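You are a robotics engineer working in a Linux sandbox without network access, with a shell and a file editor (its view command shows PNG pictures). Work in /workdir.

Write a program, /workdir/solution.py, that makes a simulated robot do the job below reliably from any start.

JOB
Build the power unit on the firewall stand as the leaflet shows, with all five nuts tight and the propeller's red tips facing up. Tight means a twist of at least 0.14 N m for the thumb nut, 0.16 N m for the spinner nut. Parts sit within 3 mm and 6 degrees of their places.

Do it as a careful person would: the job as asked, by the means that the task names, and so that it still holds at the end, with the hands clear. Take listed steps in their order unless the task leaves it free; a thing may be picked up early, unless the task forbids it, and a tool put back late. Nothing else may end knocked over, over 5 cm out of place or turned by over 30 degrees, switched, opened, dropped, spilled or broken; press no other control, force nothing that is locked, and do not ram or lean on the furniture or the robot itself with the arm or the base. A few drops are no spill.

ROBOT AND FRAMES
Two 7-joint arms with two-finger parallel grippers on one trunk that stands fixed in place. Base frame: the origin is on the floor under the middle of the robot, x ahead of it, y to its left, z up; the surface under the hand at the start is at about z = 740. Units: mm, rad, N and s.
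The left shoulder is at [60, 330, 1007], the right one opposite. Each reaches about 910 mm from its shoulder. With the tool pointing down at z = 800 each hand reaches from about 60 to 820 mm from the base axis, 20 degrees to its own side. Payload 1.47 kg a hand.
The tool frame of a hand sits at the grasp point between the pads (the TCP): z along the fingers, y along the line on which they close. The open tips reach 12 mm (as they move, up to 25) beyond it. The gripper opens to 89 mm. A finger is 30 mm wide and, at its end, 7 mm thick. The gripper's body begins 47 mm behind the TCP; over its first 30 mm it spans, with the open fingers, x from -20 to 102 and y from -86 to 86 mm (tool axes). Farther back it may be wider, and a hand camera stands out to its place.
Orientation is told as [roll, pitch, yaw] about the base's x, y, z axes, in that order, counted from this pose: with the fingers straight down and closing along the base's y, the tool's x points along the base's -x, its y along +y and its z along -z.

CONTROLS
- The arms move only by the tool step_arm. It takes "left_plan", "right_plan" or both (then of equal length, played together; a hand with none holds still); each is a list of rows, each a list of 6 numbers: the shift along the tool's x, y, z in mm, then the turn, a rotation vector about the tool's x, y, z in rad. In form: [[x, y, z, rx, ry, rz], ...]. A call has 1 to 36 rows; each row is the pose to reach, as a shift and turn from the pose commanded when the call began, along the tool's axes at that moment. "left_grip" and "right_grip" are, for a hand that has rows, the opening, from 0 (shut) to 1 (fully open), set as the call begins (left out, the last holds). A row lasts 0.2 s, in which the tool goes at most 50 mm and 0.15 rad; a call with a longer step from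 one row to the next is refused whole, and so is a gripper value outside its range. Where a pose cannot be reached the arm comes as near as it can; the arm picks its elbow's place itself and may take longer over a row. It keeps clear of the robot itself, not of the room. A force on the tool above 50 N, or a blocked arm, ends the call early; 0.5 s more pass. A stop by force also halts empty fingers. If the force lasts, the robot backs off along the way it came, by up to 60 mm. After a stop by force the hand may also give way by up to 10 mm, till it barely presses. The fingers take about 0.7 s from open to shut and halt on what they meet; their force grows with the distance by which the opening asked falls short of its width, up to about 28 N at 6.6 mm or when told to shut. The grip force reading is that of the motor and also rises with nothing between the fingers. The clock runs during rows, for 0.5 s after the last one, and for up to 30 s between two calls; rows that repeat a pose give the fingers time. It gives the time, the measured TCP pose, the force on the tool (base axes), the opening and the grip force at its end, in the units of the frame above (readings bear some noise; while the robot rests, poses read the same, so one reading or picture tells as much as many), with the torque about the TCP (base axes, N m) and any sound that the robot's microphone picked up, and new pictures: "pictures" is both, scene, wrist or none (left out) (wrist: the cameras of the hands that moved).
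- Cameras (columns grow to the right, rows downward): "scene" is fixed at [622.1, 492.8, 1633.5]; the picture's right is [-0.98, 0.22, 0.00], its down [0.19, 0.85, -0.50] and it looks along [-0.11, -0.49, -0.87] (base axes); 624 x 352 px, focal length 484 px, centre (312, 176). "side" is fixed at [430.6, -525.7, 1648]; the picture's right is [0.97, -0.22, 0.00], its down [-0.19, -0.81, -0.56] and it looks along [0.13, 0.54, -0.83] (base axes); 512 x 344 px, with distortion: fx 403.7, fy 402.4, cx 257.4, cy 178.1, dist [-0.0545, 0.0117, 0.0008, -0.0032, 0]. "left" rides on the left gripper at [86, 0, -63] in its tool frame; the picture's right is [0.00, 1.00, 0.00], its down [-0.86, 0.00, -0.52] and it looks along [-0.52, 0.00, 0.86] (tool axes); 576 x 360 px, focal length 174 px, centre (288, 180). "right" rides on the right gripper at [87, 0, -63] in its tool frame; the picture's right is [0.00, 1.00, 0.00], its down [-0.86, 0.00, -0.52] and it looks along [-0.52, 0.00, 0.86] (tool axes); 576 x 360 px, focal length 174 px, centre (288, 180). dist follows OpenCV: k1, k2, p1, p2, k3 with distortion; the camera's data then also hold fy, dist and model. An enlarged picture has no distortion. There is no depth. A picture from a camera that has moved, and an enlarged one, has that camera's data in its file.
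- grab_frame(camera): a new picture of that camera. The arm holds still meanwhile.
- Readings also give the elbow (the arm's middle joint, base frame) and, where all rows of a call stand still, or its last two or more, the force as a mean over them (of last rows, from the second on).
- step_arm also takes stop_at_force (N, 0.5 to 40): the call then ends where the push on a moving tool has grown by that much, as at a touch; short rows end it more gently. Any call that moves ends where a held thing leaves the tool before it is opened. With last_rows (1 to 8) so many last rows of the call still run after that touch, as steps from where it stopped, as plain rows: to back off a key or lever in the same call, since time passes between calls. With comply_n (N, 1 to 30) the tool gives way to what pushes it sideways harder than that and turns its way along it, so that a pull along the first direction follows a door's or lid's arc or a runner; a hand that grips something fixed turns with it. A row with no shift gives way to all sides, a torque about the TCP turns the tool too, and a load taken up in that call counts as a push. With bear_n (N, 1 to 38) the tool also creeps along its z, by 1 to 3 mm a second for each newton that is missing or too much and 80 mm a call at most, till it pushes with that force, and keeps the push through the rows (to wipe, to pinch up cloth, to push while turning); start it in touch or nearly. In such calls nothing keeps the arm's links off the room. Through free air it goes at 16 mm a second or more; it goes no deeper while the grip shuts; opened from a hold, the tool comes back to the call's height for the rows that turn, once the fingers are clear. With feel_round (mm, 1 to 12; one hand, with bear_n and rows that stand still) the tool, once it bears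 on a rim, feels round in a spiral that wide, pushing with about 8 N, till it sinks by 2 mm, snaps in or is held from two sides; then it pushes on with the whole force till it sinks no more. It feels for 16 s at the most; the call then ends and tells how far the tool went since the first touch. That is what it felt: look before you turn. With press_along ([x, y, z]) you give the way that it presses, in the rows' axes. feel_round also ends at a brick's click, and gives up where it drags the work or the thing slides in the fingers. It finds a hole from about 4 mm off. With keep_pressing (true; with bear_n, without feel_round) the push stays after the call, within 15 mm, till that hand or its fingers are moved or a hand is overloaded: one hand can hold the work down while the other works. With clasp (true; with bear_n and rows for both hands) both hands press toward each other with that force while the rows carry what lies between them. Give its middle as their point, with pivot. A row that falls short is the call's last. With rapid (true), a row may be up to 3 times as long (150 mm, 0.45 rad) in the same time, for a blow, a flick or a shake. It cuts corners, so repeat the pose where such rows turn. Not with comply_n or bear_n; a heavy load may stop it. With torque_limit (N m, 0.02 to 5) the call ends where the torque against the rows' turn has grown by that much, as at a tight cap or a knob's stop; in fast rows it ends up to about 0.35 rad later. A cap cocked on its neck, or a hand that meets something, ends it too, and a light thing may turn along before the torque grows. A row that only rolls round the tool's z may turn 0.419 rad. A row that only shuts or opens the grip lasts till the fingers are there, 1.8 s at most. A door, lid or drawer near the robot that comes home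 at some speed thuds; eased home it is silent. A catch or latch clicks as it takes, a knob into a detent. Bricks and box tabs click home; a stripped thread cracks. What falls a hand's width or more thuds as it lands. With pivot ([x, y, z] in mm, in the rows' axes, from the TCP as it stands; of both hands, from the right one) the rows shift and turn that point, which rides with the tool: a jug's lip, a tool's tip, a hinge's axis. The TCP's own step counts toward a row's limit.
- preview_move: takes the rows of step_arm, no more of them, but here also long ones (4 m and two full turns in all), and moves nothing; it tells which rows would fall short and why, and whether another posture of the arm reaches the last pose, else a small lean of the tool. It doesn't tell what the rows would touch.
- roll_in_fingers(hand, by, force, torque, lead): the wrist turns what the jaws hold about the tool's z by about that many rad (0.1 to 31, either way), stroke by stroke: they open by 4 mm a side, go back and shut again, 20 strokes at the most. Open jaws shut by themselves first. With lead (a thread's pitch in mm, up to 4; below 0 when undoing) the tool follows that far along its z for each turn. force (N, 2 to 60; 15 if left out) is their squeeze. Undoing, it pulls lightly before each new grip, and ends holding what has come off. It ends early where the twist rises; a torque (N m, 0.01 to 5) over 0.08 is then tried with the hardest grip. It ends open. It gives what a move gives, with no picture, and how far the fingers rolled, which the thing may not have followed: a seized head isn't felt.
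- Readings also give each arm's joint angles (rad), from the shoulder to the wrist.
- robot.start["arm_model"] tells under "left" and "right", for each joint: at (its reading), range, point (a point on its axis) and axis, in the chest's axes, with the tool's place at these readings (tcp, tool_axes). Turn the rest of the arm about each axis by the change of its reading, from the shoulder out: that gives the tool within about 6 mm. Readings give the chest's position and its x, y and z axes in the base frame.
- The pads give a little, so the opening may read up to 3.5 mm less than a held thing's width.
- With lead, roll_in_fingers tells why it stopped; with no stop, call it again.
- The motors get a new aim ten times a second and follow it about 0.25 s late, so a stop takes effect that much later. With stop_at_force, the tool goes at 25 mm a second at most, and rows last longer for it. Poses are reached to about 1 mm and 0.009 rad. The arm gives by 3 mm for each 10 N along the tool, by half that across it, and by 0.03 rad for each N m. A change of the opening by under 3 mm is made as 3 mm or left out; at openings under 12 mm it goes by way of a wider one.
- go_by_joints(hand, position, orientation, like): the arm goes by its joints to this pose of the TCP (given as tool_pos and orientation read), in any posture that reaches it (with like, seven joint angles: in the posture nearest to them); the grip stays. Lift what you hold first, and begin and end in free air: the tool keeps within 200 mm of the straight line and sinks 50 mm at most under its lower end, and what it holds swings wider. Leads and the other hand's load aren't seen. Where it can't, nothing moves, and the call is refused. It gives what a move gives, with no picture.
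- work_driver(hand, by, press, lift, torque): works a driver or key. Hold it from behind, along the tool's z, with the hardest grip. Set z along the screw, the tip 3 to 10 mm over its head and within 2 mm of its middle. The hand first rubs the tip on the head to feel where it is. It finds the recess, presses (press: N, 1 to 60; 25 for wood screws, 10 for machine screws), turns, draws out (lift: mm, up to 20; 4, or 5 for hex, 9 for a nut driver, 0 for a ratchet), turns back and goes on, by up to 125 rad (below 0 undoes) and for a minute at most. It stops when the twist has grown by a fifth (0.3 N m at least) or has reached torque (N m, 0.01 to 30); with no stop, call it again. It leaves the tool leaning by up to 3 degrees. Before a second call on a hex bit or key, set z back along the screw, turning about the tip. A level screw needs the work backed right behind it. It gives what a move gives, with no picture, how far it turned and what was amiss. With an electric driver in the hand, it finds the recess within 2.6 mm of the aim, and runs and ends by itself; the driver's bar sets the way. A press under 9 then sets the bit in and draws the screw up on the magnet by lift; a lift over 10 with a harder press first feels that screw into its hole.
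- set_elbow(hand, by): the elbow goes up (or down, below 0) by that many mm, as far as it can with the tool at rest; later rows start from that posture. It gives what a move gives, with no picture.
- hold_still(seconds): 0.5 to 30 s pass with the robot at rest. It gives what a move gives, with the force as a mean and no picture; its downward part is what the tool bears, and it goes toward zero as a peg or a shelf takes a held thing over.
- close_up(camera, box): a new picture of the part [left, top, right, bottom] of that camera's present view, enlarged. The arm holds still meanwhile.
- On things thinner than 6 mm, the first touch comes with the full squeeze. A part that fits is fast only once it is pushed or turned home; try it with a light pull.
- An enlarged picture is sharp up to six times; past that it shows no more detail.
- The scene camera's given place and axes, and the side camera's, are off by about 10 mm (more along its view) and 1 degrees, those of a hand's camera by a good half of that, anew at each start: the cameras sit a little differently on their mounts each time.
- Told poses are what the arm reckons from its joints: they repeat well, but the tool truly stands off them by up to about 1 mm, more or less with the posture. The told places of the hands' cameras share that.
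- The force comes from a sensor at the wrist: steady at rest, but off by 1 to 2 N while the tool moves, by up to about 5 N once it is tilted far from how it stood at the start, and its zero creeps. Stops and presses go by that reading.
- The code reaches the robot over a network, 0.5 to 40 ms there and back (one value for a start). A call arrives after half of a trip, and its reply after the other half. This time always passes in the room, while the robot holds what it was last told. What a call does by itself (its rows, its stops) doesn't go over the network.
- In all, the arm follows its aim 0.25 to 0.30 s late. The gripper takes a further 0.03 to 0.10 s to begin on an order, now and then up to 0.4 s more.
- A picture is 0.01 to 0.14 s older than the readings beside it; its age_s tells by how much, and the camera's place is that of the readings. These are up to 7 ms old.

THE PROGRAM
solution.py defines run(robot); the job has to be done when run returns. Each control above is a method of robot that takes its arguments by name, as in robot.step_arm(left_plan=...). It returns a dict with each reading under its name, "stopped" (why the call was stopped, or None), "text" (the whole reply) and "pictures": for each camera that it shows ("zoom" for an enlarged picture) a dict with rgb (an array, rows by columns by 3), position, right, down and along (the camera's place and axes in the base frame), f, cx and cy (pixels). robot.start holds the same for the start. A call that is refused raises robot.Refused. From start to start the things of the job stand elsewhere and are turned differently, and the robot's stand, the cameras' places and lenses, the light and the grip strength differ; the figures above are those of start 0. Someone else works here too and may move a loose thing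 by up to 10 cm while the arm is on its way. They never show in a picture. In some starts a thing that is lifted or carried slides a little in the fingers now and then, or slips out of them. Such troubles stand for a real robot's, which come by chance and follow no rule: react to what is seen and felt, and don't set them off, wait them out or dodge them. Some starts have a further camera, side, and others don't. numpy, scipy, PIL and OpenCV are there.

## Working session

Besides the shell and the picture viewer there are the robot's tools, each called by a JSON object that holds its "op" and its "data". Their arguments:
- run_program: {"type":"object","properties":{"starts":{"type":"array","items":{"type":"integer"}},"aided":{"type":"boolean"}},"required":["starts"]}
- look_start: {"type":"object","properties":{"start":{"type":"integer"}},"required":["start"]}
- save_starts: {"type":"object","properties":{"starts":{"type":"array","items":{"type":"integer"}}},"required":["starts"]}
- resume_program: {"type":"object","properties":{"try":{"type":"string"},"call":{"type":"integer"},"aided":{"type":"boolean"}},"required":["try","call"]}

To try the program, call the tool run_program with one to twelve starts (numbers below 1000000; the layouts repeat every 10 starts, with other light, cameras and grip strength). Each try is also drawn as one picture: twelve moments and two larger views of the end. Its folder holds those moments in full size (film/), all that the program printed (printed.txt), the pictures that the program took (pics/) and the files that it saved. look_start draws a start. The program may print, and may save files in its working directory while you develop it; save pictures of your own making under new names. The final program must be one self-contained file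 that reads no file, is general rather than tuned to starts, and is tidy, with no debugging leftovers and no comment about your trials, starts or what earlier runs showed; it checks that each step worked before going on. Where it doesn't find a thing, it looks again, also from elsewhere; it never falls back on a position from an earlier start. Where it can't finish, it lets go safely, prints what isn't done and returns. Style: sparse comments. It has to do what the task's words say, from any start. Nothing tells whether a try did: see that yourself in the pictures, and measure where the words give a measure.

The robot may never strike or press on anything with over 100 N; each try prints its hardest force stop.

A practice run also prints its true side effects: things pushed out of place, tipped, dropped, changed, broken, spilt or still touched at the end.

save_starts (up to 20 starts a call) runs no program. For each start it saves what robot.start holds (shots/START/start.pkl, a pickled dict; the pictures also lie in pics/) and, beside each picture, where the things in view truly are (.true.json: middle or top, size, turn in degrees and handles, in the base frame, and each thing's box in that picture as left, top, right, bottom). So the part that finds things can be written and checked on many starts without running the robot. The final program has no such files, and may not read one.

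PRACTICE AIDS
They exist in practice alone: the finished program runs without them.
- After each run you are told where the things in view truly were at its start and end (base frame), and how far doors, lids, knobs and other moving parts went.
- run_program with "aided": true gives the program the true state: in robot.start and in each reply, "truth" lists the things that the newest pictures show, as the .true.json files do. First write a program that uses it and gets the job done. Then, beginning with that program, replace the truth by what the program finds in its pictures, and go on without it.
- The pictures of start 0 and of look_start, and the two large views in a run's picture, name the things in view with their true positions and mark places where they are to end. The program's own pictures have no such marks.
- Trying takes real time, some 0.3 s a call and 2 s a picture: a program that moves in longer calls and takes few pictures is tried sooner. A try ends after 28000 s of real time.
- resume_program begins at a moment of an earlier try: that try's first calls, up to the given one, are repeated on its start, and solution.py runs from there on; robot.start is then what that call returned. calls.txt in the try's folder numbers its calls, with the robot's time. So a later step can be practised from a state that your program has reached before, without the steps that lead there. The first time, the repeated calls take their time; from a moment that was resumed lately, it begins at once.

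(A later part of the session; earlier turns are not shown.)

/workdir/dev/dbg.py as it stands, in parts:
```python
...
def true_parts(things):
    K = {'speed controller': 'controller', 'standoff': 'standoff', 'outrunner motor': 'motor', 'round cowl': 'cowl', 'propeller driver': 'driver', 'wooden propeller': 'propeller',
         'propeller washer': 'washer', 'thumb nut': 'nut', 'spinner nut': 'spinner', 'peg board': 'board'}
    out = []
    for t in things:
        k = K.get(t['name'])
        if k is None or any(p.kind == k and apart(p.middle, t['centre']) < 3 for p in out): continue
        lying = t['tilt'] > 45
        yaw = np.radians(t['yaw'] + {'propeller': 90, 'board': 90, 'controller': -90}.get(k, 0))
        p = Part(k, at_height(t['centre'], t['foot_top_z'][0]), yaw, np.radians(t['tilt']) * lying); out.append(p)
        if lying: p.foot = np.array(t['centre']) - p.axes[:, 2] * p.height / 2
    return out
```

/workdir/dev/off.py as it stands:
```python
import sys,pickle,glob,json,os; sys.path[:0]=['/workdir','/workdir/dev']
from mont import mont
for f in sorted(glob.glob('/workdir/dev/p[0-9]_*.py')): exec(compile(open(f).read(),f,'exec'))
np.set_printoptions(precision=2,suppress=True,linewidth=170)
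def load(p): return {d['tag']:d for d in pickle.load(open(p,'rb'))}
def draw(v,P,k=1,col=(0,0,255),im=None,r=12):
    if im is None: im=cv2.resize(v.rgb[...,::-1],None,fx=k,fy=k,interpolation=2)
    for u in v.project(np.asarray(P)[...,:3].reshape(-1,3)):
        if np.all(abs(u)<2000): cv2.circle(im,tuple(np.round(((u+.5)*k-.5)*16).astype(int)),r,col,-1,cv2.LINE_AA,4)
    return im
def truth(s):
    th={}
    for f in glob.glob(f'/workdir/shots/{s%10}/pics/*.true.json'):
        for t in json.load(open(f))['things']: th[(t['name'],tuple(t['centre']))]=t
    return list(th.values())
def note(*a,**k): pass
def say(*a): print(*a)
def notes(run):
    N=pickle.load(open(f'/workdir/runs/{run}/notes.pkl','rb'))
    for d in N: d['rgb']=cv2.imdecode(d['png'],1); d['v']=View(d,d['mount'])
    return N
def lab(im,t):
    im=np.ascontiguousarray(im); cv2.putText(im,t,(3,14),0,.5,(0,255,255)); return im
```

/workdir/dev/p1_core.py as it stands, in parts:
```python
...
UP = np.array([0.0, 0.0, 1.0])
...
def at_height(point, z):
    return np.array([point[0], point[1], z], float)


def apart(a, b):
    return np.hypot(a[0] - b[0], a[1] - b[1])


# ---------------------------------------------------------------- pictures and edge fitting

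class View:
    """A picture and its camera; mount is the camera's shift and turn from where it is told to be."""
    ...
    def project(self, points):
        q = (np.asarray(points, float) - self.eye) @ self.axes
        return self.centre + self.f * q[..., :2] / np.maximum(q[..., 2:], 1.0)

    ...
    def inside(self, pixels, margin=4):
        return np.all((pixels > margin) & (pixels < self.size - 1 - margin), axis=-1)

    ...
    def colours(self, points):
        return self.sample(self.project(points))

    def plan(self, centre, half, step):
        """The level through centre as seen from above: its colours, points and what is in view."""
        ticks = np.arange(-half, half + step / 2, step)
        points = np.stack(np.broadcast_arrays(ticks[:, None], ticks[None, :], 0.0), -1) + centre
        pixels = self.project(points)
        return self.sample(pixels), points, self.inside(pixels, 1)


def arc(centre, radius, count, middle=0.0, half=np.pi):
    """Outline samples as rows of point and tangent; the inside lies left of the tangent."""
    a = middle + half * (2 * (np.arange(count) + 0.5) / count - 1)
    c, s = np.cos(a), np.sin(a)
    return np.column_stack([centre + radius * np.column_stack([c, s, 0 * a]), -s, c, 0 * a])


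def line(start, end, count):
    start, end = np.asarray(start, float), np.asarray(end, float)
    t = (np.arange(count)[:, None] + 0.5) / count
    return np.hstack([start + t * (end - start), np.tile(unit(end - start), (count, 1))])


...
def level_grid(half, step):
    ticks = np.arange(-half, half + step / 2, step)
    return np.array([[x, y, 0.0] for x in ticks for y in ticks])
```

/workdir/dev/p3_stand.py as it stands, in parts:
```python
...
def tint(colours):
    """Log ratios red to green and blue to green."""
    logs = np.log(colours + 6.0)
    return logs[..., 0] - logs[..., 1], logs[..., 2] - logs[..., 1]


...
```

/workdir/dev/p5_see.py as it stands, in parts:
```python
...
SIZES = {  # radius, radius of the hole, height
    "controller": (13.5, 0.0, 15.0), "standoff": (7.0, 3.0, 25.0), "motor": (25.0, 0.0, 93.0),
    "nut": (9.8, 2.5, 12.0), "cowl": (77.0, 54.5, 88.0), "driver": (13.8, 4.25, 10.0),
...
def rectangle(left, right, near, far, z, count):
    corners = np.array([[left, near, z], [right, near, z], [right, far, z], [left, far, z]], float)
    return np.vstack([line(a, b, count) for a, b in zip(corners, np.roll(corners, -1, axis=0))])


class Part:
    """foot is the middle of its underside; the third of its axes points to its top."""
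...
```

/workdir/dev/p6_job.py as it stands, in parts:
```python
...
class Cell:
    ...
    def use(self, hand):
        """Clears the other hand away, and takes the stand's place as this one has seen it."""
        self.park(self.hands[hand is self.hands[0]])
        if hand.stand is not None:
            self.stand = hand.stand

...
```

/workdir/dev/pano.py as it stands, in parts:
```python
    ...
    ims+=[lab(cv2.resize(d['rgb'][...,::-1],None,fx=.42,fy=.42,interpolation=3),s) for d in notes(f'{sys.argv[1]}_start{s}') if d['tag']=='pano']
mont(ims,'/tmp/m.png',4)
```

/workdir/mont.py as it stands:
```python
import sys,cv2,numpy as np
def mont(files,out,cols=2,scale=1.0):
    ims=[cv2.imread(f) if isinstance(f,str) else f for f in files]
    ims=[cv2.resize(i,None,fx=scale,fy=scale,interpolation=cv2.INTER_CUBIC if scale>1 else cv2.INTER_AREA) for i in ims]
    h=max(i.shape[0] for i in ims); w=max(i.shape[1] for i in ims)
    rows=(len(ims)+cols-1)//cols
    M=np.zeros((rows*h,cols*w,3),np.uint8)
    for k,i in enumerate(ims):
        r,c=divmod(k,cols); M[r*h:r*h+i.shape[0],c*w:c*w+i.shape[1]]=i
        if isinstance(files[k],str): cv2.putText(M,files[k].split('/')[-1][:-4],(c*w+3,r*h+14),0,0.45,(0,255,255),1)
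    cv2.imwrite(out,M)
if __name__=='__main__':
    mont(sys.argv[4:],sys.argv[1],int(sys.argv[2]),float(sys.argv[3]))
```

```bash
cd /workdir/dev; python3 - <<'E'
from off import *
seen={}
for s in range(20):
    for f in glob.glob(f'/workdir/shots/{s}/pics/*.true.json'):
        for t in json.load(open(f))['things']: seen.setdefault(t['name'],[]).append((s,t))
ST={0:(690,0),2:(740,0),6:(740,0),9:(690,-150)}
print(list(seen))
for r in sorted(glob.glob('/workdir/runs/010*')):
    T=pickle.load(open(r+'/truth.pkl','rb')); s=int(r[-2:]); st=np.array(ST.get(s%10,(690,-50))); done=set()
    for t in T:
        k=(t['name'],tuple(t['centre']))
        if k in done: continue
        done.add(k)
        if t['name'] not in ('standoff','thumb nut','speed controller','outrunner motor','round cowl','spinner nut','propeller washer','peg board','propeller driver') and (s==20 or 'prop' in t['name']): print(s,t['name'],np.array(t['centre'])-[*st,0],t['size'],t['yaw'],t['foot_top_z'])
ims=[]
for s in (20,29):
    N=[d for d in notes(f'010_start{s}') if d['tag']=='pano']
    for d in N[2:]:
        c,p,seen=d['v'].plan(at_height(d['stand']+[-60,-380,0,0],740),250,1.0)
        im=np.ascontiguousarray((c*seen[...,None])[::-1,::-1,::-1]).astype(np.uint8)
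        for k in range(0,501,50):
            cv2.putText(im,str(190-k),(0,k+4),0,.35,(0,255,255)); cv2.putText(im,str(-130-k),(k-12,12),0,.35,(0,255,255))
            for j in range(0,501,50): cv2.circle(im,(k,j),1,(0,255,255),-1)
        ims.append(im)
mont(ims,'/tmp/m.png',4)
E
```

```text
['speed controller', 'standoff', 'outrunner motor', 'round cowl', 'propeller driver', 'wooden propeller', 'propeller washer', 'thumb nut', 'spinner nut', 'peg board', 'main wheel']
20 wooden propeller [ -60. -275.  768.] [26.0, 280.0, 12.0] -90.0 [762.0, 774.0]
20 main wheel [-175. -361.  771.] [54.0, 54.0, 18.0] -90.0 [742.0, 800.0]
20 propeller rest [ -60. -275.  755.] [45.0, 70.0, 30.0] -90.0 [740.0, 770.0]
21 wooden propeller [-134. -290.  768.] [26.0, 280.0, 12.0] -85.0 [762.0, 774.0]
21 propeller rest [-134. -290.  755.] [45.0, 70.0, 30.0] -85.0 [740.0, 770.0]
22 wooden propeller [-142. -275.  768.] [26.0, 280.0, 12.0] -95.0 [762.0, 774.0]
22 propeller rest [-142. -275.  755.] [45.0, 70.0, 30.0] -95.0 [740.0, 770.0]
23 wooden propeller [ -59. -288.  768.] [26.0, 280.0, 12.0] -88.0 [762.0, 774.0]
23 propeller rest [ -59. -288.  755.] [45.0, 70.0, 30.0] -88.0 [740.0, 770.0]
24 wooden propeller [-135. -288.  768.] [26.0, 280.0, 12.0] -96.0 [762.0, 774.0]
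24 propeller rest [-135. -288.  755.] [45.0, 70.0, 30.0] -96.0 [740.0, 770.0]
25 wooden propeller [-145. -270.  768.] [26.0, 280.0, 12.0] -90.0 [762.0, 774.0]
25 propeller rest [-145. -270.  755.] [45.0, 70.0, 30.0] -90.0 [740.0, 770.0]
26 wooden propeller [ -79. -285.  768.] [26.0, 280.0, 12.0] -92.0 [762.0, 774.0]
26 propeller rest [ -79. -285.  755.] [45.0, 70.0, 30.0] -92.0 [740.0, 770.0]
27 wooden propeller [ -58. -274.  768.] [26.0, 280.0, 12.0] -89.0 [762.0, 774.0]
27 propeller rest [ -58. -274.  755.] [45.0, 70.0, 30.0] -89.0 [740.0, 770.0]
28 wooden propeller [ -54. -301.  768.] [26.0, 280.0, 12.0] -89.0 [762.0, 774.0]
28 propeller rest [ -54. -301.  755.] [45.0, 70.0, 30.0] -89.0 [740.0, 770.0]
29 wooden propeller [ -62. -280.  768.] [26.0, 280.0, 12.0] -89.0 [762.0, 774.0]
29 propeller rest [ -62. -280.  755.] [45.0, 70.0, 30.0] -89.0 [740.0, 770.0]
30 wooden propeller [ -60. -275.  768.] [26.0, 280.0, 12.0] -90.0 [762.0, 774.0]
30 propeller rest [ -60. -275.  755.] [45.0, 70.0, 30.0] -90.0 [740.0, 770.0]
32 wooden propeller [-142. -275.  768.] [26.0, 280.0, 12.0] -95.0 [762.0, 774.0]
32 propeller rest [-142. -275.  755.] [45.0, 70.0, 30.0] -95.0 [740.0, 770.0]
```

View /tmp/m.png

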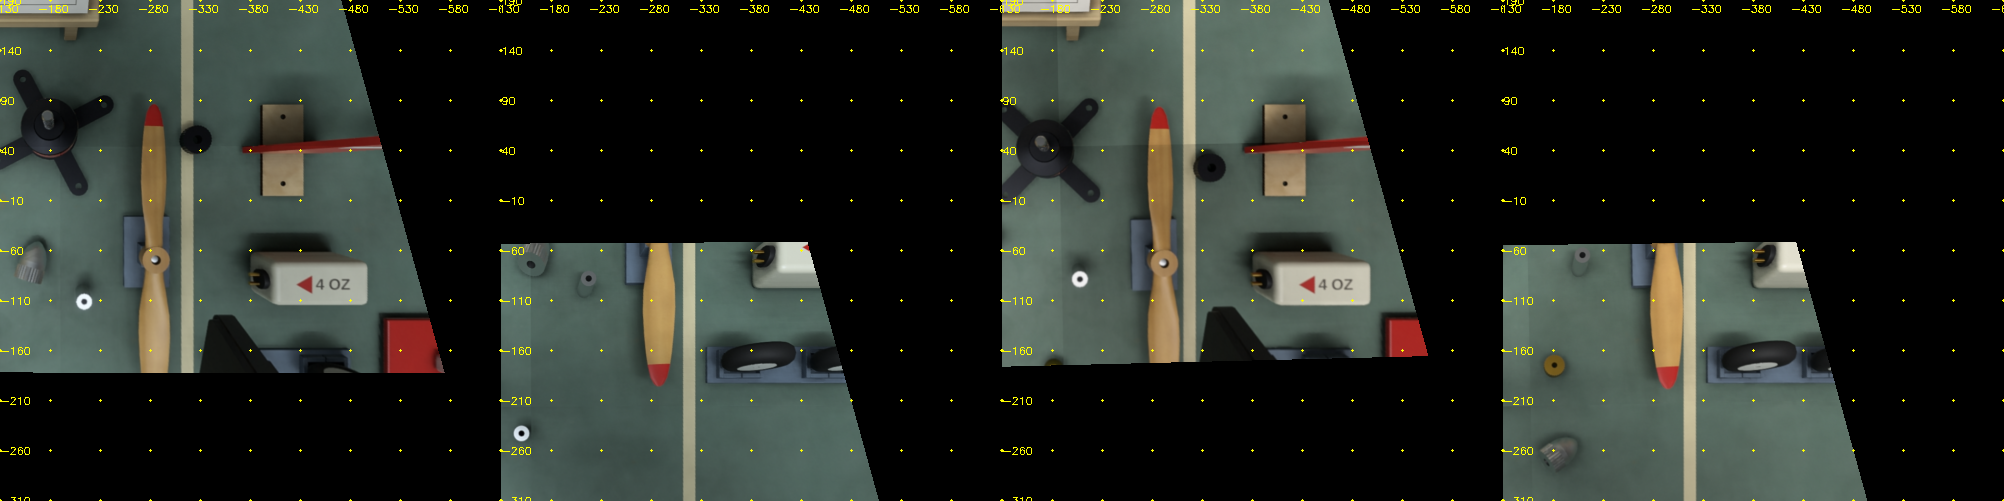

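View /workdir/start0/pics/000_side.png

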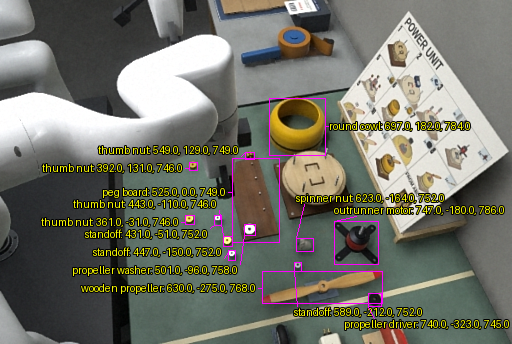

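```bash
cd /workdir/dev; python3 - <<'E'
from off import *
def box(st,x0,x1,y0,y1,z):
    P=np.vstack([rectangle(x0,x1,y0,y1,h,25)[:,:3] for h in (740,z)]+[line([x,y,740],[x,y,z],20)[:,:3] for x in (x0,x1) for y in (y0,y1)])
    return P+[*st[:2],0]
ims=[]
N=notes('010_start29')
W=[d for d in N if d['tag']=='wide'][2:]
for d in W:
    st=d['stand']
    P=np.vstack([box(st,36,44,-460,-370,830),box(st,-100,-60,-450,-370,785),box(st,-192,-158,-480,-335,800)])
    im=draw(d['v'],P,3,r=10); u=d['v'].project(st[:3]+[-60,-420,770])*3
    ims.append(cv2.getRectSubPix(im,(640,700),tuple(map(float,u))))
mont(ims,'/tmp/m.png',2)
E
```

```text
(no output)
```

View /tmp/m.png

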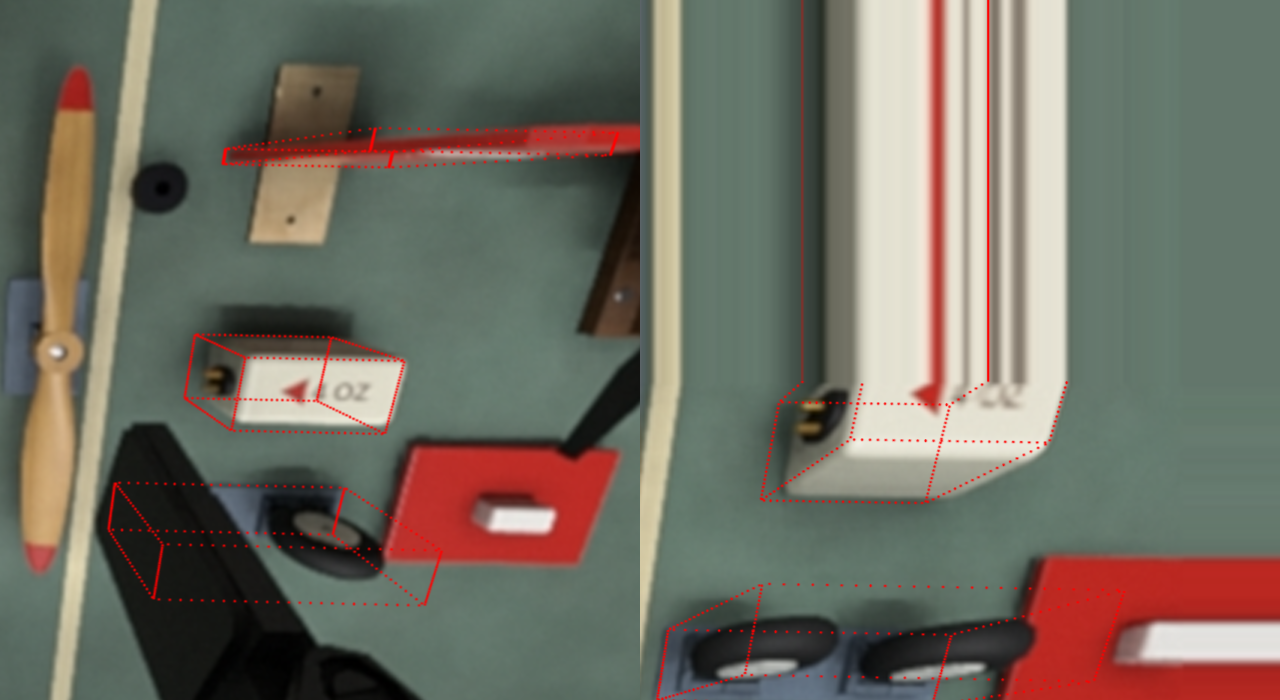

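```bash
cd /workdir/dev; python3 - <<'E'
from off import *
ST={0:(690,0),2:(740,0),6:(740,0),9:(690,-150)}
ims=[]
for s in (0,2,6,10,12,16):
    S=pickle.load(open(f'/workdir/shots/{s}/start.pkl','rb')); v=View(S['pictures']['right'],np.zeros(6)); st=ST.get(s%10,(690,-50))
    y,z=np.meshgrid(np.arange(-330,-530,-.66),np.arange(920,720,-.66)); P=np.stack([0*y+st[0]+40,y+st[1],z],-1)
    im=np.ascontiguousarray(v.colours(P)[...,::-1]).astype(np.uint8)
    for k in range(0,200,20):
        cv2.putText(im,str(920-k),(0,int(k/.66)+4),0,.3,(0,255,255)); cv2.putText(im,str(330+k),(int(k/.66)-10,10),0,.3,(0,255,255))
        for j in range(0,200,20): cv2.circle(im,(int(k/.66),int(j/.66)),1,(0,255,255),-1)
    ims.append(im)
mont(ims,'/tmp/m.png',6)
E
grep -h calib ../runs/010_*/printed.txt | cut -c1-120
```

```text
calib left 6 [-0.9  -2.29 -1.06] [ 0.26 -0.31  0.23] [690.66  -0.73  -0.     0.  ] 0.888671875
calib right 6 [-3.45  2.6  -5.78] [-0.15  0.22 -0.16] [688.15  -0.99  -0.    -0.  ] 0.9037698412698413
calib left 6 [-1.81 -1.96 -5.62] [ 0.16 -0.51 -0.03] [689.58 -49.29  -0.     0.  ] 0.8818272095332671
calib right 6 [5.74 2.58 0.4 ] [ 0.38 -0.17 -0.2 ] [688.97 -49.4    0.     0.  ] 0.9073886639676113
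calib left 6 [ 1.09  5.2  -1.8 ] [-0.01 -0.1   0.32] [739.94  -1.12  -0.    -0.  ] 0.8679050567595459
calib right 6 [ 1.66 -3.38 -7.09] [0.11 0.15 0.9 ] [739.86  -0.15   0.    -0.  ] 0.8119059529764883
calib left 6 [-3.78  2.06  4.15] [ 0.11 -0.05  0.29] [691.29 -47.83  -0.     0.  ] 0.8441692466460269
calib right 6 [ 5.14 -2.26  7.36] [-0.83 -0.07 -0.07] [692.81 -50.88   0.     0.  ] 0.8026998961578401
calib left 5 [-0.69 -0.59 -9.17] [-0.31 -0.06 -0.46] [689.65 -50.01  -0.     0.  ] 0.8936046511627908
calib right 2 [-2.89 -4.95  7.46] [-0.14 -0.04 -1.22] [689.18 -49.63   0.     0.03] 0.6807228915662651
calib left 6 [ 0.94 -6.03  3.01] [-0.53  0.56  0.24] [690.02 -50.77  -0.    -0.  ] 0.891851106639839
calib right 6 [ 2.03 -3.96 -2.2 ] [-0.16  0.   -0.23] [688.4  -50.39   0.     0.  ] 0.9102564102564102
calib left 6 [-0.82 -2.34 -6.28] [-0.13 -0.21  0.05] [740.21  -0.23  -0.     0.  ] 0.7260891337005508
calib right 5 [-1.26  5.   -1.32] [0.27 0.15 0.23] [738.98  -0.37   0.     0.  ] 0.8019925280199253
calib left 4 [-1.09 -0.77 -9.51] [ 0.25 -0.3  -0.29] [690.04 -50.36  -0.     0.  ] 0.8856932153392331
calib right 6 [ 3.57 -0.86 -7.3 ] [-0.24  0.37 -0.35] [688.9  -49.05   0.     0.  ] 0.9066339066339066
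calib left 6 [4.11 4.15 3.35] [0.07 0.23 0.17] [690.86 -49.76  -0.     0.  ] 0.8634496919917864
calib right 6 [4.82 1.58 1.26] [-0.07  0.05 -0.38] [689.73 -50.86   0.     0.  ] 0.830352580480327
calib left 4 [-2.31 -1.69 -7.39] [0.1  0.23 0.63] [ 690.17 -149.34   -0.      0.  ] 0.8648860958366065
calib right 6 [1.75 5.29 3.8 ] [ 0.31 -0.35 -0.89] [ 691.17 -151.26    0.      0.  ] 0.8722077922077922
calib left 6 [-5.15  4.83 -1.04] [-0.18 -0.07  0.14] [690.78   2.19  -0.     0.  ] 0.8113590263691683
calib right 2 [ 1.25  8.67 -9.77] [ 0.28  0.39 -0.06] [692.43  -1.6    0.     0.  ] 0.9142441860465116
calib left 4 [ -2.55  -4.78 -10.18] [0.08 0.53 0.44] [739.58  -0.6   -0.    -0.  ] 0.8819969742813918
calib right 5 [0.39 0.56 8.18] [-0.15 -0.33  0.06] [741.1   -0.06   0.    -0.  ] 0.89272030651341
```

View /tmp/m.png

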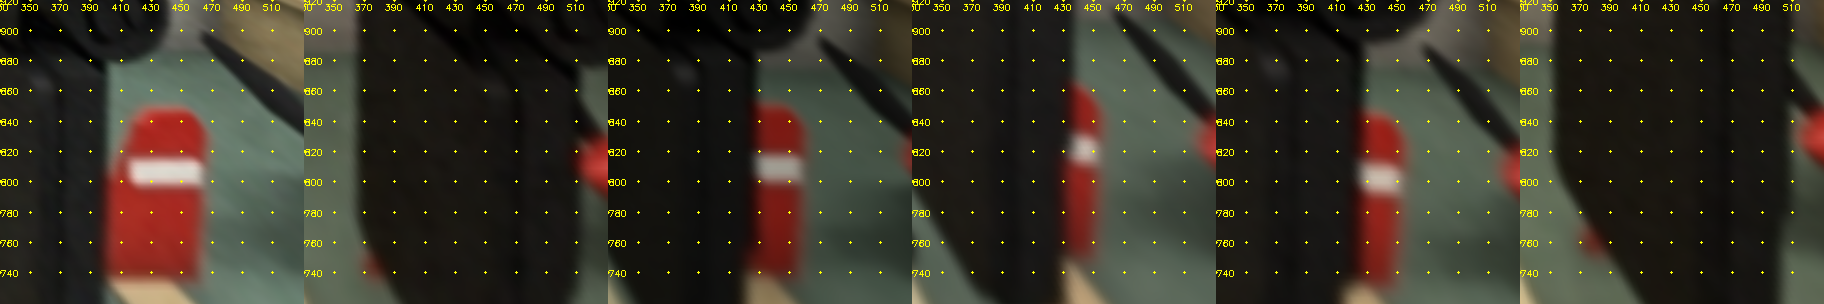

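```bash
cd /workdir/runs/009_start0; ls; ls pics | head -5; ls film; tail -c 1500 printed.txt; tail -3 calls.txt | cut -c1-300; grep -n "hover\|  in\|  end\|held" printed.txt | cut -c1-160 | head -40
```

```text
calls.pkl
calls.txt
film
film.png
notes.pkl
pics
printed.txt
solution.py
state.pkl
000_left.json
000_left.png
000_right.json
000_right.png
000_scene.json
00_0s.png
01_27s.png
02_53s.png
03_83s.png
04_105s.png
05_133s.png
06_169s.png
07_209s.png
08_269s.png
09_342s.png
10_434s.png
11_515s.png
 [-0.01 -0.03  0.28] [-0.1  0.1 -0.7]
[259 446s]   touch [ 0.2  0.  -8.3] [-0.2  0.1  0. ] None 830.478 [([648.0, 42.0, 830.0], 40.0, 0)]
[260 449s]   turned [0.06 0.41 0.46] -0.021 None 830.577 [([648.0, 42.0, 830.0], 40.0, 0)]
[262 450s]   free [([648.0, 42.0, 830.0], 40.0, 0)]
[265 456s]   st 0 55 F [-1.67 -1.62  0.98] T -0.0 4.5 [([648.0, 42.0, 830.0], 40.0, 0)]  []
[267 461s]   st 1 110 F [-3.44 -0.02  0.71] T 0.044 4.5 [([648.0, 42.0, 830.0], 40.0, 0)]  []
[269 467s]   st 2 165 F [-2.32 -1.    0.84] T 0.076 4.5 [([648.0, 42.0, 830.0], 40.0, 0)]  []
[271 472s]   st 3 220 F [-1.73 -1.61  0.83] T 0.027 4.5 [([648.0, 42.0, 830.0], 40.0, 0)]  []
[273 477s]   st 4 275 F [-3.43 -0.38  2.02] T 0.053 4.5 [([648.0, 42.0, 830.0], 40.0, 0)]  []
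[275 482s]   st 5 330 F [-3.6   0.1   1.48] T 0.053 4.5 [([648.0, 42.0, 830.0], 40.0, 0)]  []
[277 487s]   st 6 385 F [-3.89 -1.1   1.1 ] T 0.082 4.5 [([648.0, 42.0, 830.0], 40.0, 0)]  []
[279 492s]   st 7 440 F [-5.67 -0.64  1.58] T 0.034 4.5 [([648.0, 42.0, 830.0], 40.0, 0)]  []
[281 498s]   st 8 495 F [-4.95 -1.25  2.67] T 0.06 4.5 [([648.0, 42.0, 830.0], 40.0, 0)]  []
[283 501s]   st 9 496 F [-0.7  0.5  0.1] T -0.009 4.5 [([648.0, 42.0, 830.0], 40.0, 0)] ft hand): the torque grew by the amount asked; the commanded pose is n []
[285 504s]   st 10 550 F [-0.17 -0.19  0.8 ] T -0.03 4.5 [([648.0, 42.0, 830.0], 40.0, 0)]  []
[287 509s]   st 11 606 F [-3.47  0.85  0.69] T 0.077 4.5 [([648.0, 42.0, 830.0], 40.0, 0)]  []
[293 515s] real 881.499
291 511.7 s step_arm
292 514.1 s go_by_joints
293 515.1 s step_arm
8:[51 63s] held controller [0.67 0.99 3.32] 3.627 0.85
9:[53 65s] hover [ 0.69  0.12 -0.64] [-0.4  0.3 -0.4]
10:[54 67s]   in [ 0.1  0.4 -4.5] [-0.5  0.5  3.8] None
11:[55 77s]   feel [-0.9 -1.8 -8.2] [-0.65 -1.18  7.35] stopped in row 3 (right hand): it sank and bears again, or is held from two sides; the commanded pose is
12:[55 77s]   end [-0.9 -1.8 -8.2] [-0.65 -1.18  7.35] stopped in row 3 (right hand): it sank and bears again, or is held from two sides; the commanded pose is 
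19:[71 94s] held standoff [ 0.02 -0.74 -0.03] 0.141 0.635
20:[72 95s] hover [ 0.15 -0.1   1.43] [-0.4  0.3 -0.8]
21:[73 97s]   in [ 0.   0.  -8.8] [0.4 0.1 0.6] None
22:[74 99s]   end [  0.    0.2 -44.1] [-0.2 -0.3  0.5] None -0.161
29:[91 116s] held standoff [ 0.05  0.88 -0.15] 0.485 0.643
30:[93 118s] hover [-0.56  0.26  0.05] [-0.5  0.6 -0.5]
31:[94 120s]   in [ 0.7  0.5 -8.6] [ 0.3 -0.3  0.1] None
32:[95 122s]   end [ -0.4   0.2 -42.1] [ 0.5 -0.5 -0.2] None 0.451
49:[128 160s] held standoff [ 4.18 -0.53 -1.27] 2.231 0.246
50:[130 162s] hover [ 0.64  0.4  -0.41] [ 0.  -0.2 -0.1]
51:[131 163s]   in [-0.2 -0.1 -7.4] [0.  0.3 0.1] None
52:[132 164s]   end [  0.5  -0.5 -10.5] [-0.3  0.8  0.8] stopped in row 1 (left hand): the force on the tool changed by as much as was asked; the commanded pose
69:[165 203s] held standoff [-4.17  1.82 -0.6 ] 0.449 0.167
70:[167 205s] hover [-0.13 -0.12  0.32] [-0.2  0.1 -0.4]
71:[168 207s]   in [ 0.   0.1 -8.3] [-0.1 -0.2  0.1] None
72:[169 208s]   end [ 0.  -0.1 -8.6] [-0.1 -0.2  0.4] stopped in row 1 (right hand): the force on the tool changed by as much as was asked; the commanded pose n
79:[184 225s] held motor [0.55 0.76 0.64] 0.223 0.678
80:[186 227s] hover [0.22 0.13 0.17] [-0.5  0.4 -3.1]
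81:[187 228s]   in [-0.3 -0.9 -9.1] [ 0.2 -0.4 -0.4] None
82:[188 229s]   end [ -0.7   0.3 -16.7] [ 0.3 -0.2 -0.5] None 0.971
89:[205 251s] held nut [-0.12  0.07  0.91] 0.485 0.386
90:[207 253s] hover [ 0.57  0.44 -0.49] [-0.3  0.  -0.6]
106:[238 412s]   st 12 2237 F [0.2 0.3 0.3] T -0.012 0.0 [([648.0, 42.0, 830.0], 40.0, 0)] eft hand): the held thing left the tool; the commanded pose is now th
107:[240 420s]   st 13 2321 F [-0.4  0.5 -0.1] T -0.042 0.0 [([648.0, 42.0, 830.0], 40.0, 0)] eft hand): the held thing left the tool; the commanded pose is now
108:[242 428s]   st 14 2444 F [0.9 0.8 0.4] T -0.032 0.0 [([648.0, 42.0, 830.0], 40.0, 0)] eft hand): the held thing left the tool; the commanded pose is now th
114:[256 442s] held nut [ 2.69 -1.15  1.39] 2.269 0.096
115:[258 444s] hover [-0.01 -0.03  0.28] [-0.1  0.1 -0.7]
```

```bash
cd /workdir/dev; cat > data.py <<'E'
from off import *
K = {'speed controller': 'controller', 'standoff': 'standoff', 'outrunner motor': 'motor', 'round cowl': 'cowl', 'propeller driver': 'driver', 'wooden propeller': 'propeller',
         'propeller washer': 'washer', 'thumb nut': 'nut', 'spinner nut': 'spinner', 'peg board': 'board'}
def true_parts(things):
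    out = []
    for t in things:
        k = K.get(t['name'])
        if k is None or any(p.kind == k and apart(p.middle, t['centre']) < 3 for p in out): continue
        lying = t['tilt'] > 45
        yaw = np.radians(t['yaw'] + {'propeller': 90, 'board': 90, 'controller': -90}.get(k, 0))
        p = Part(k, at_height(t['centre'], t['foot_top_z'][0]), yaw, np.radians(t['tilt']) * lying); out.append(p)
        if lying: p.foot = np.array(t['centre']) - p.axes[:, 2] * p.height / 2
    return out
SS=[20,21,22,23,24,25,26,27,28,29,30,32]
def case(s):
    N=[d for d in notes(f'010_start{s}') if d['tag']=='pano']
    return N,true_parts(pickle.load(open(f'/workdir/runs/010_start{s}/truth.pkl','rb'))+truth(s))
E
python3 - <<'E'
from data import *
import matplotlib; matplotlib.use('Agg'); import matplotlib.pyplot as plt
fig,ax=plt.subplots(1,2,figsize=(18,8)); D={}
for s in SS:
    N,P=case(s); print(s,len(P),end='; ')
    for d in N:
        v=d['v']; c,p,seen=v.plan(at_height(d['stand']+[-110,0,0,0],740),300,4.0)
        r,b=tint(c); g=seen&(r<-0.05)&(c[...,1]>30); m=np.median(r[g]),np.median(b[g]),np.median(c[g][:,1])
        def add(k,pts):
            if not v.inside(v.project(pts)).all(): return
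            cc=v.colours(pts); r,b=tint(cc); D.setdefault(k,[]).append((np.median(r)-m[0],np.median(b)-m[1],np.median(cc[:,1])/m[2]))
        D.setdefault('mat',[]).extend(zip(r[g][::400]-m[0],b[g][::400]-m[1],c[g][::400,1]/m[2]))
        for q in P:
            if q.kind in('standoff','nut','driver','washer') and not q.lying: add(q.kind,arc(q.foot+q.height*UP,(q.radius+q.hole)/2,20)[:,:3])
            elif q.lying: add('ly '+q.kind,q.middle+level_grid(4,2))
            elif q.kind=='board': add('board',q.foot+8*UP+level_grid(30,10))
            elif q.kind=='cowl': add('cowl',arc(q.foot+86*UP,60,20)[:,:3])
            elif q.kind=='motor': add('motor',arc(q.foot+41*UP,20,20)[:,:3])
            elif q.kind=='controller': add('ctl',rectangle(-12,12,-26,26,11.8,6)[:,:3]@q.axes.T+q.foot)
            elif q.kind=='propeller':
                add('blade',q.foot+6*UP+q.axes[:,0]*-70+level_grid(4,2)); add('tip',q.foot+6*UP+q.axes[:,0]*-128+level_grid(2,1));add('tip',q.foot+6*UP+q.axes[:,0]*128+level_grid(2,1))
                add('rest',at_height(q.foot,744)+q.axes@[0,17,0]+level_grid(2,1))
        add('wall',at_height(d['stand'],796)+arc(np.zeros(3),50,20)[:,:3]); add('tape',at_height(d['stand'],740)+line([-300,-316,0],[-200,-316,0],9)[:,:3])
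for i,(k,a) in enumerate(D.items()):
    a=np.array(a); kw=dict(s=14,label=k,marker='ox+^'[i//5],color=plt.cm.tab10(i%10))
    ax[0].scatter(a[:,0],a[:,1],**kw); ax[1].scatter(a[:,0],np.log(a[:,2]),**kw)
ax[0].legend(); ax[0].grid(); ax[1].grid(); plt.tight_layout(); plt.savefig('/tmp/m.png',dpi=90)
E
```

```text
Traceback (most recent call last):
  File "<stdin>", line 2, in <module>
ModuleNotFoundError: No module named 'matplotlib'
```

View /tmp/m.png

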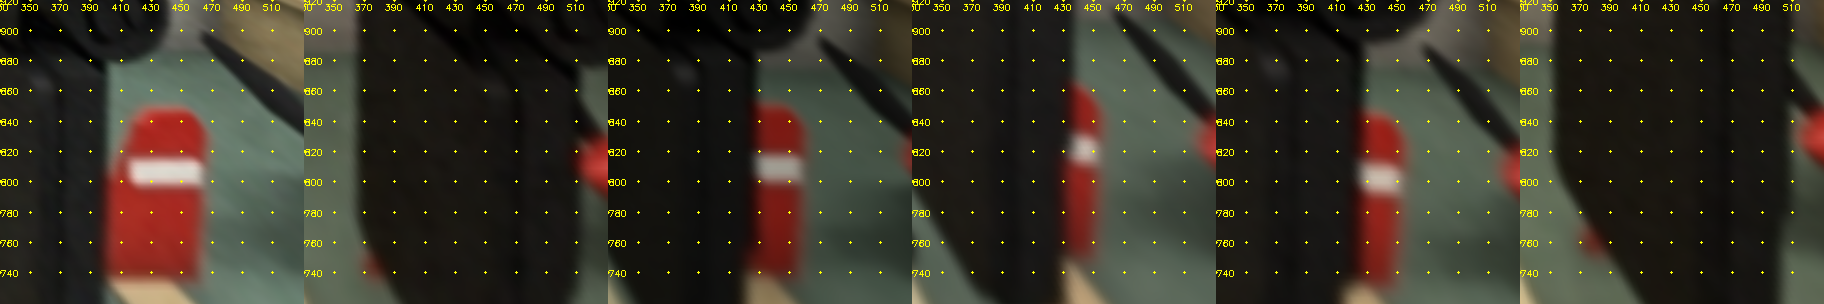

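```bash
cd /workdir/dev; python3 - <<'E'
from data import *
D={};M=[]
for s in SS:
    N,P=case(s); print(s,len(P),end='; ')
    for d in N:
        v=d['v']; c,p,seen=v.plan(at_height(d['stand']+[-110,0,0,0],740),300,4.0)
        r,b=tint(c); g=seen&(r<-0.05)&(c[...,1]>30); m=np.median(r[g]),np.median(b[g]),np.median(c[g][:,1]); M.append(m)
        def add(k,pts):
            if not v.inside(v.project(pts)).all(): return
            cc=v.colours(pts); r,b=tint(cc); D.setdefault(k,[]).append((np.median(r)-m[0],np.median(b)-m[1],np.median(cc[:,1])/m[2]))
        D.setdefault('mat',[]).extend(zip(r[g][::40]-m[0],b[g][::40]-m[1],c[g][::40,1]/m[2]))
        for q in P:
            if q.kind in('standoff','nut','driver','washer') and not q.lying: add(q.kind,arc(q.foot+q.height*UP,(q.radius+q.hole)/2,20)[:,:3])
            elif q.lying: add('ly '+q.kind,q.middle+level_grid(4,2))
            elif q.kind=='board': add('board',q.foot+8*UP+level_grid(30,10))
            elif q.kind=='cowl': add('cowl',arc(q.foot+86*UP,60,20)[:,:3])
            elif q.kind=='motor': add('motor',arc(q.foot+41*UP,20,20)[:,:3])
            elif q.kind=='controller': add('ctl',rectangle(-12,12,-26,26,11.8,6)[:,:3]@q.axes.T+q.foot)
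            elif q.kind=='propeller':
                add('blade',q.foot+6*UP+q.axes[:,0]*-70+level_grid(4,2)); add('tip',q.foot+6*UP+q.axes[:,0]*-128+level_grid(2,1));add('tip',q.foot+6*UP+q.axes[:,0]*128+level_grid(2,1))
                add('rest',at_height(q.foot,744)+q.axes@[0,17,0]+level_grid(2,1))
        add('wall',at_height(d['stand'],796)+arc(np.zeros(3),50,20)[:,:3]); add('tape',at_height(d['stand'],740)+line([-300,-316,0],[-200,-316,0],9)[:,:3])
print(); print(np.percentile(M,[0,10,50,90,100],axis=0).T)
for k,a in D.items(): print(k.ljust(11),len(a),*np.percentile(a,[1,10,50,90,99],axis=0).T)
E
```

```text
20 16; 21 16; 22 16; 23 16; 24 16; 25 16; 26 16; 27 16; 28 16; 29 16; 30 16; 32 16; 
[[ -0.22  -0.2   -0.16  -0.09  -0.07]
 [ -0.24  -0.19  -0.13  -0.09  -0.05]
 [ 80.97  83.44  91.81 106.65 117.69]]
mat         8050 [-0.03 -0.02  0.    0.02  0.06] [-0.04 -0.02 -0.    0.01  0.06] [0.44 0.77 1.   1.14 1.28]
cowl        12 [0.39 0.4  0.4  0.41 0.41] [-1.77 -1.66 -1.47 -1.3  -1.22] [1.23 1.24 1.32 1.38 1.47]
ly nut      15 [0.28 0.3  0.36 0.49 0.57] [-1.2  -1.09 -0.79 -0.61 -0.52] [0.38 0.5  0.97 1.47 1.55]
wall        24 [0.27 0.27 0.28 0.28 0.28] [-0.18 -0.17 -0.16 -0.15 -0.14] [1.64 1.73 1.82 1.9  2.01]
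ctl         14 [-0.14 -0.11 -0.09 -0.02  0.  ] [0.22 0.35 0.48 0.58 0.59] [0.55 0.63 0.74 0.92 1.02]
standoff    82 [0.02 0.12 0.15 0.17 0.26] [-0.05  0.06  0.1   0.13  0.22] [0.77 0.96 1.46 2.67 3.09]
washer      22 [0.14 0.14 0.15 0.16 0.16] [0.09 0.09 0.1  0.11 0.12] [0.81 0.85 1.3  1.84 1.94]
nut         84 [0.12 0.16 0.37 0.4  0.47] [-1.13 -0.97 -0.86 -0.28  0.06] [0.62 0.71 1.36 2.61 3.06]
board       24 [0.47 0.48 0.48 0.49 0.5 ] [-0.27 -0.26 -0.24 -0.23 -0.22] [0.57 0.58 0.63 0.69 0.73]
motor       12 [0.13 0.13 0.14 0.15 0.16] [0.14 0.15 0.16 0.17 0.18] [0.19 0.2  0.21 0.24 0.27]
driver      18 [0.07 0.12 0.14 0.16 0.2 ] [0.05 0.11 0.18 0.19 0.19] [0.14 0.15 0.29 0.85 0.91]
blade       19 [0.34 0.34 0.38 0.4  0.4 ] [-0.42 -0.42 -0.35 -0.24 -0.23] [1.26 1.33 1.48 1.63 1.65]
tip         24 [0.92 1.   1.46 1.65 1.66] [-0.08 -0.05  0.02  0.07  0.08] [0.23 0.26 0.39 0.57 0.67]
rest        22 [0.03 0.03 0.04 0.05 0.06] [0.2  0.2  0.21 0.21 0.22] [0.84 0.91 0.98 1.04 1.13]
ly spinner  19 [0.14 0.15 0.17 0.19 0.2 ] [-0.    0.02  0.05  0.1   0.1 ] [0.77 0.85 1.07 1.26 1.64]
tape        12 [0.2  0.21 0.21 0.21 0.36] [-0.28 -0.13 -0.12 -0.1  -0.1 ] [1.37 1.53 1.64 1.76 1.84]
```

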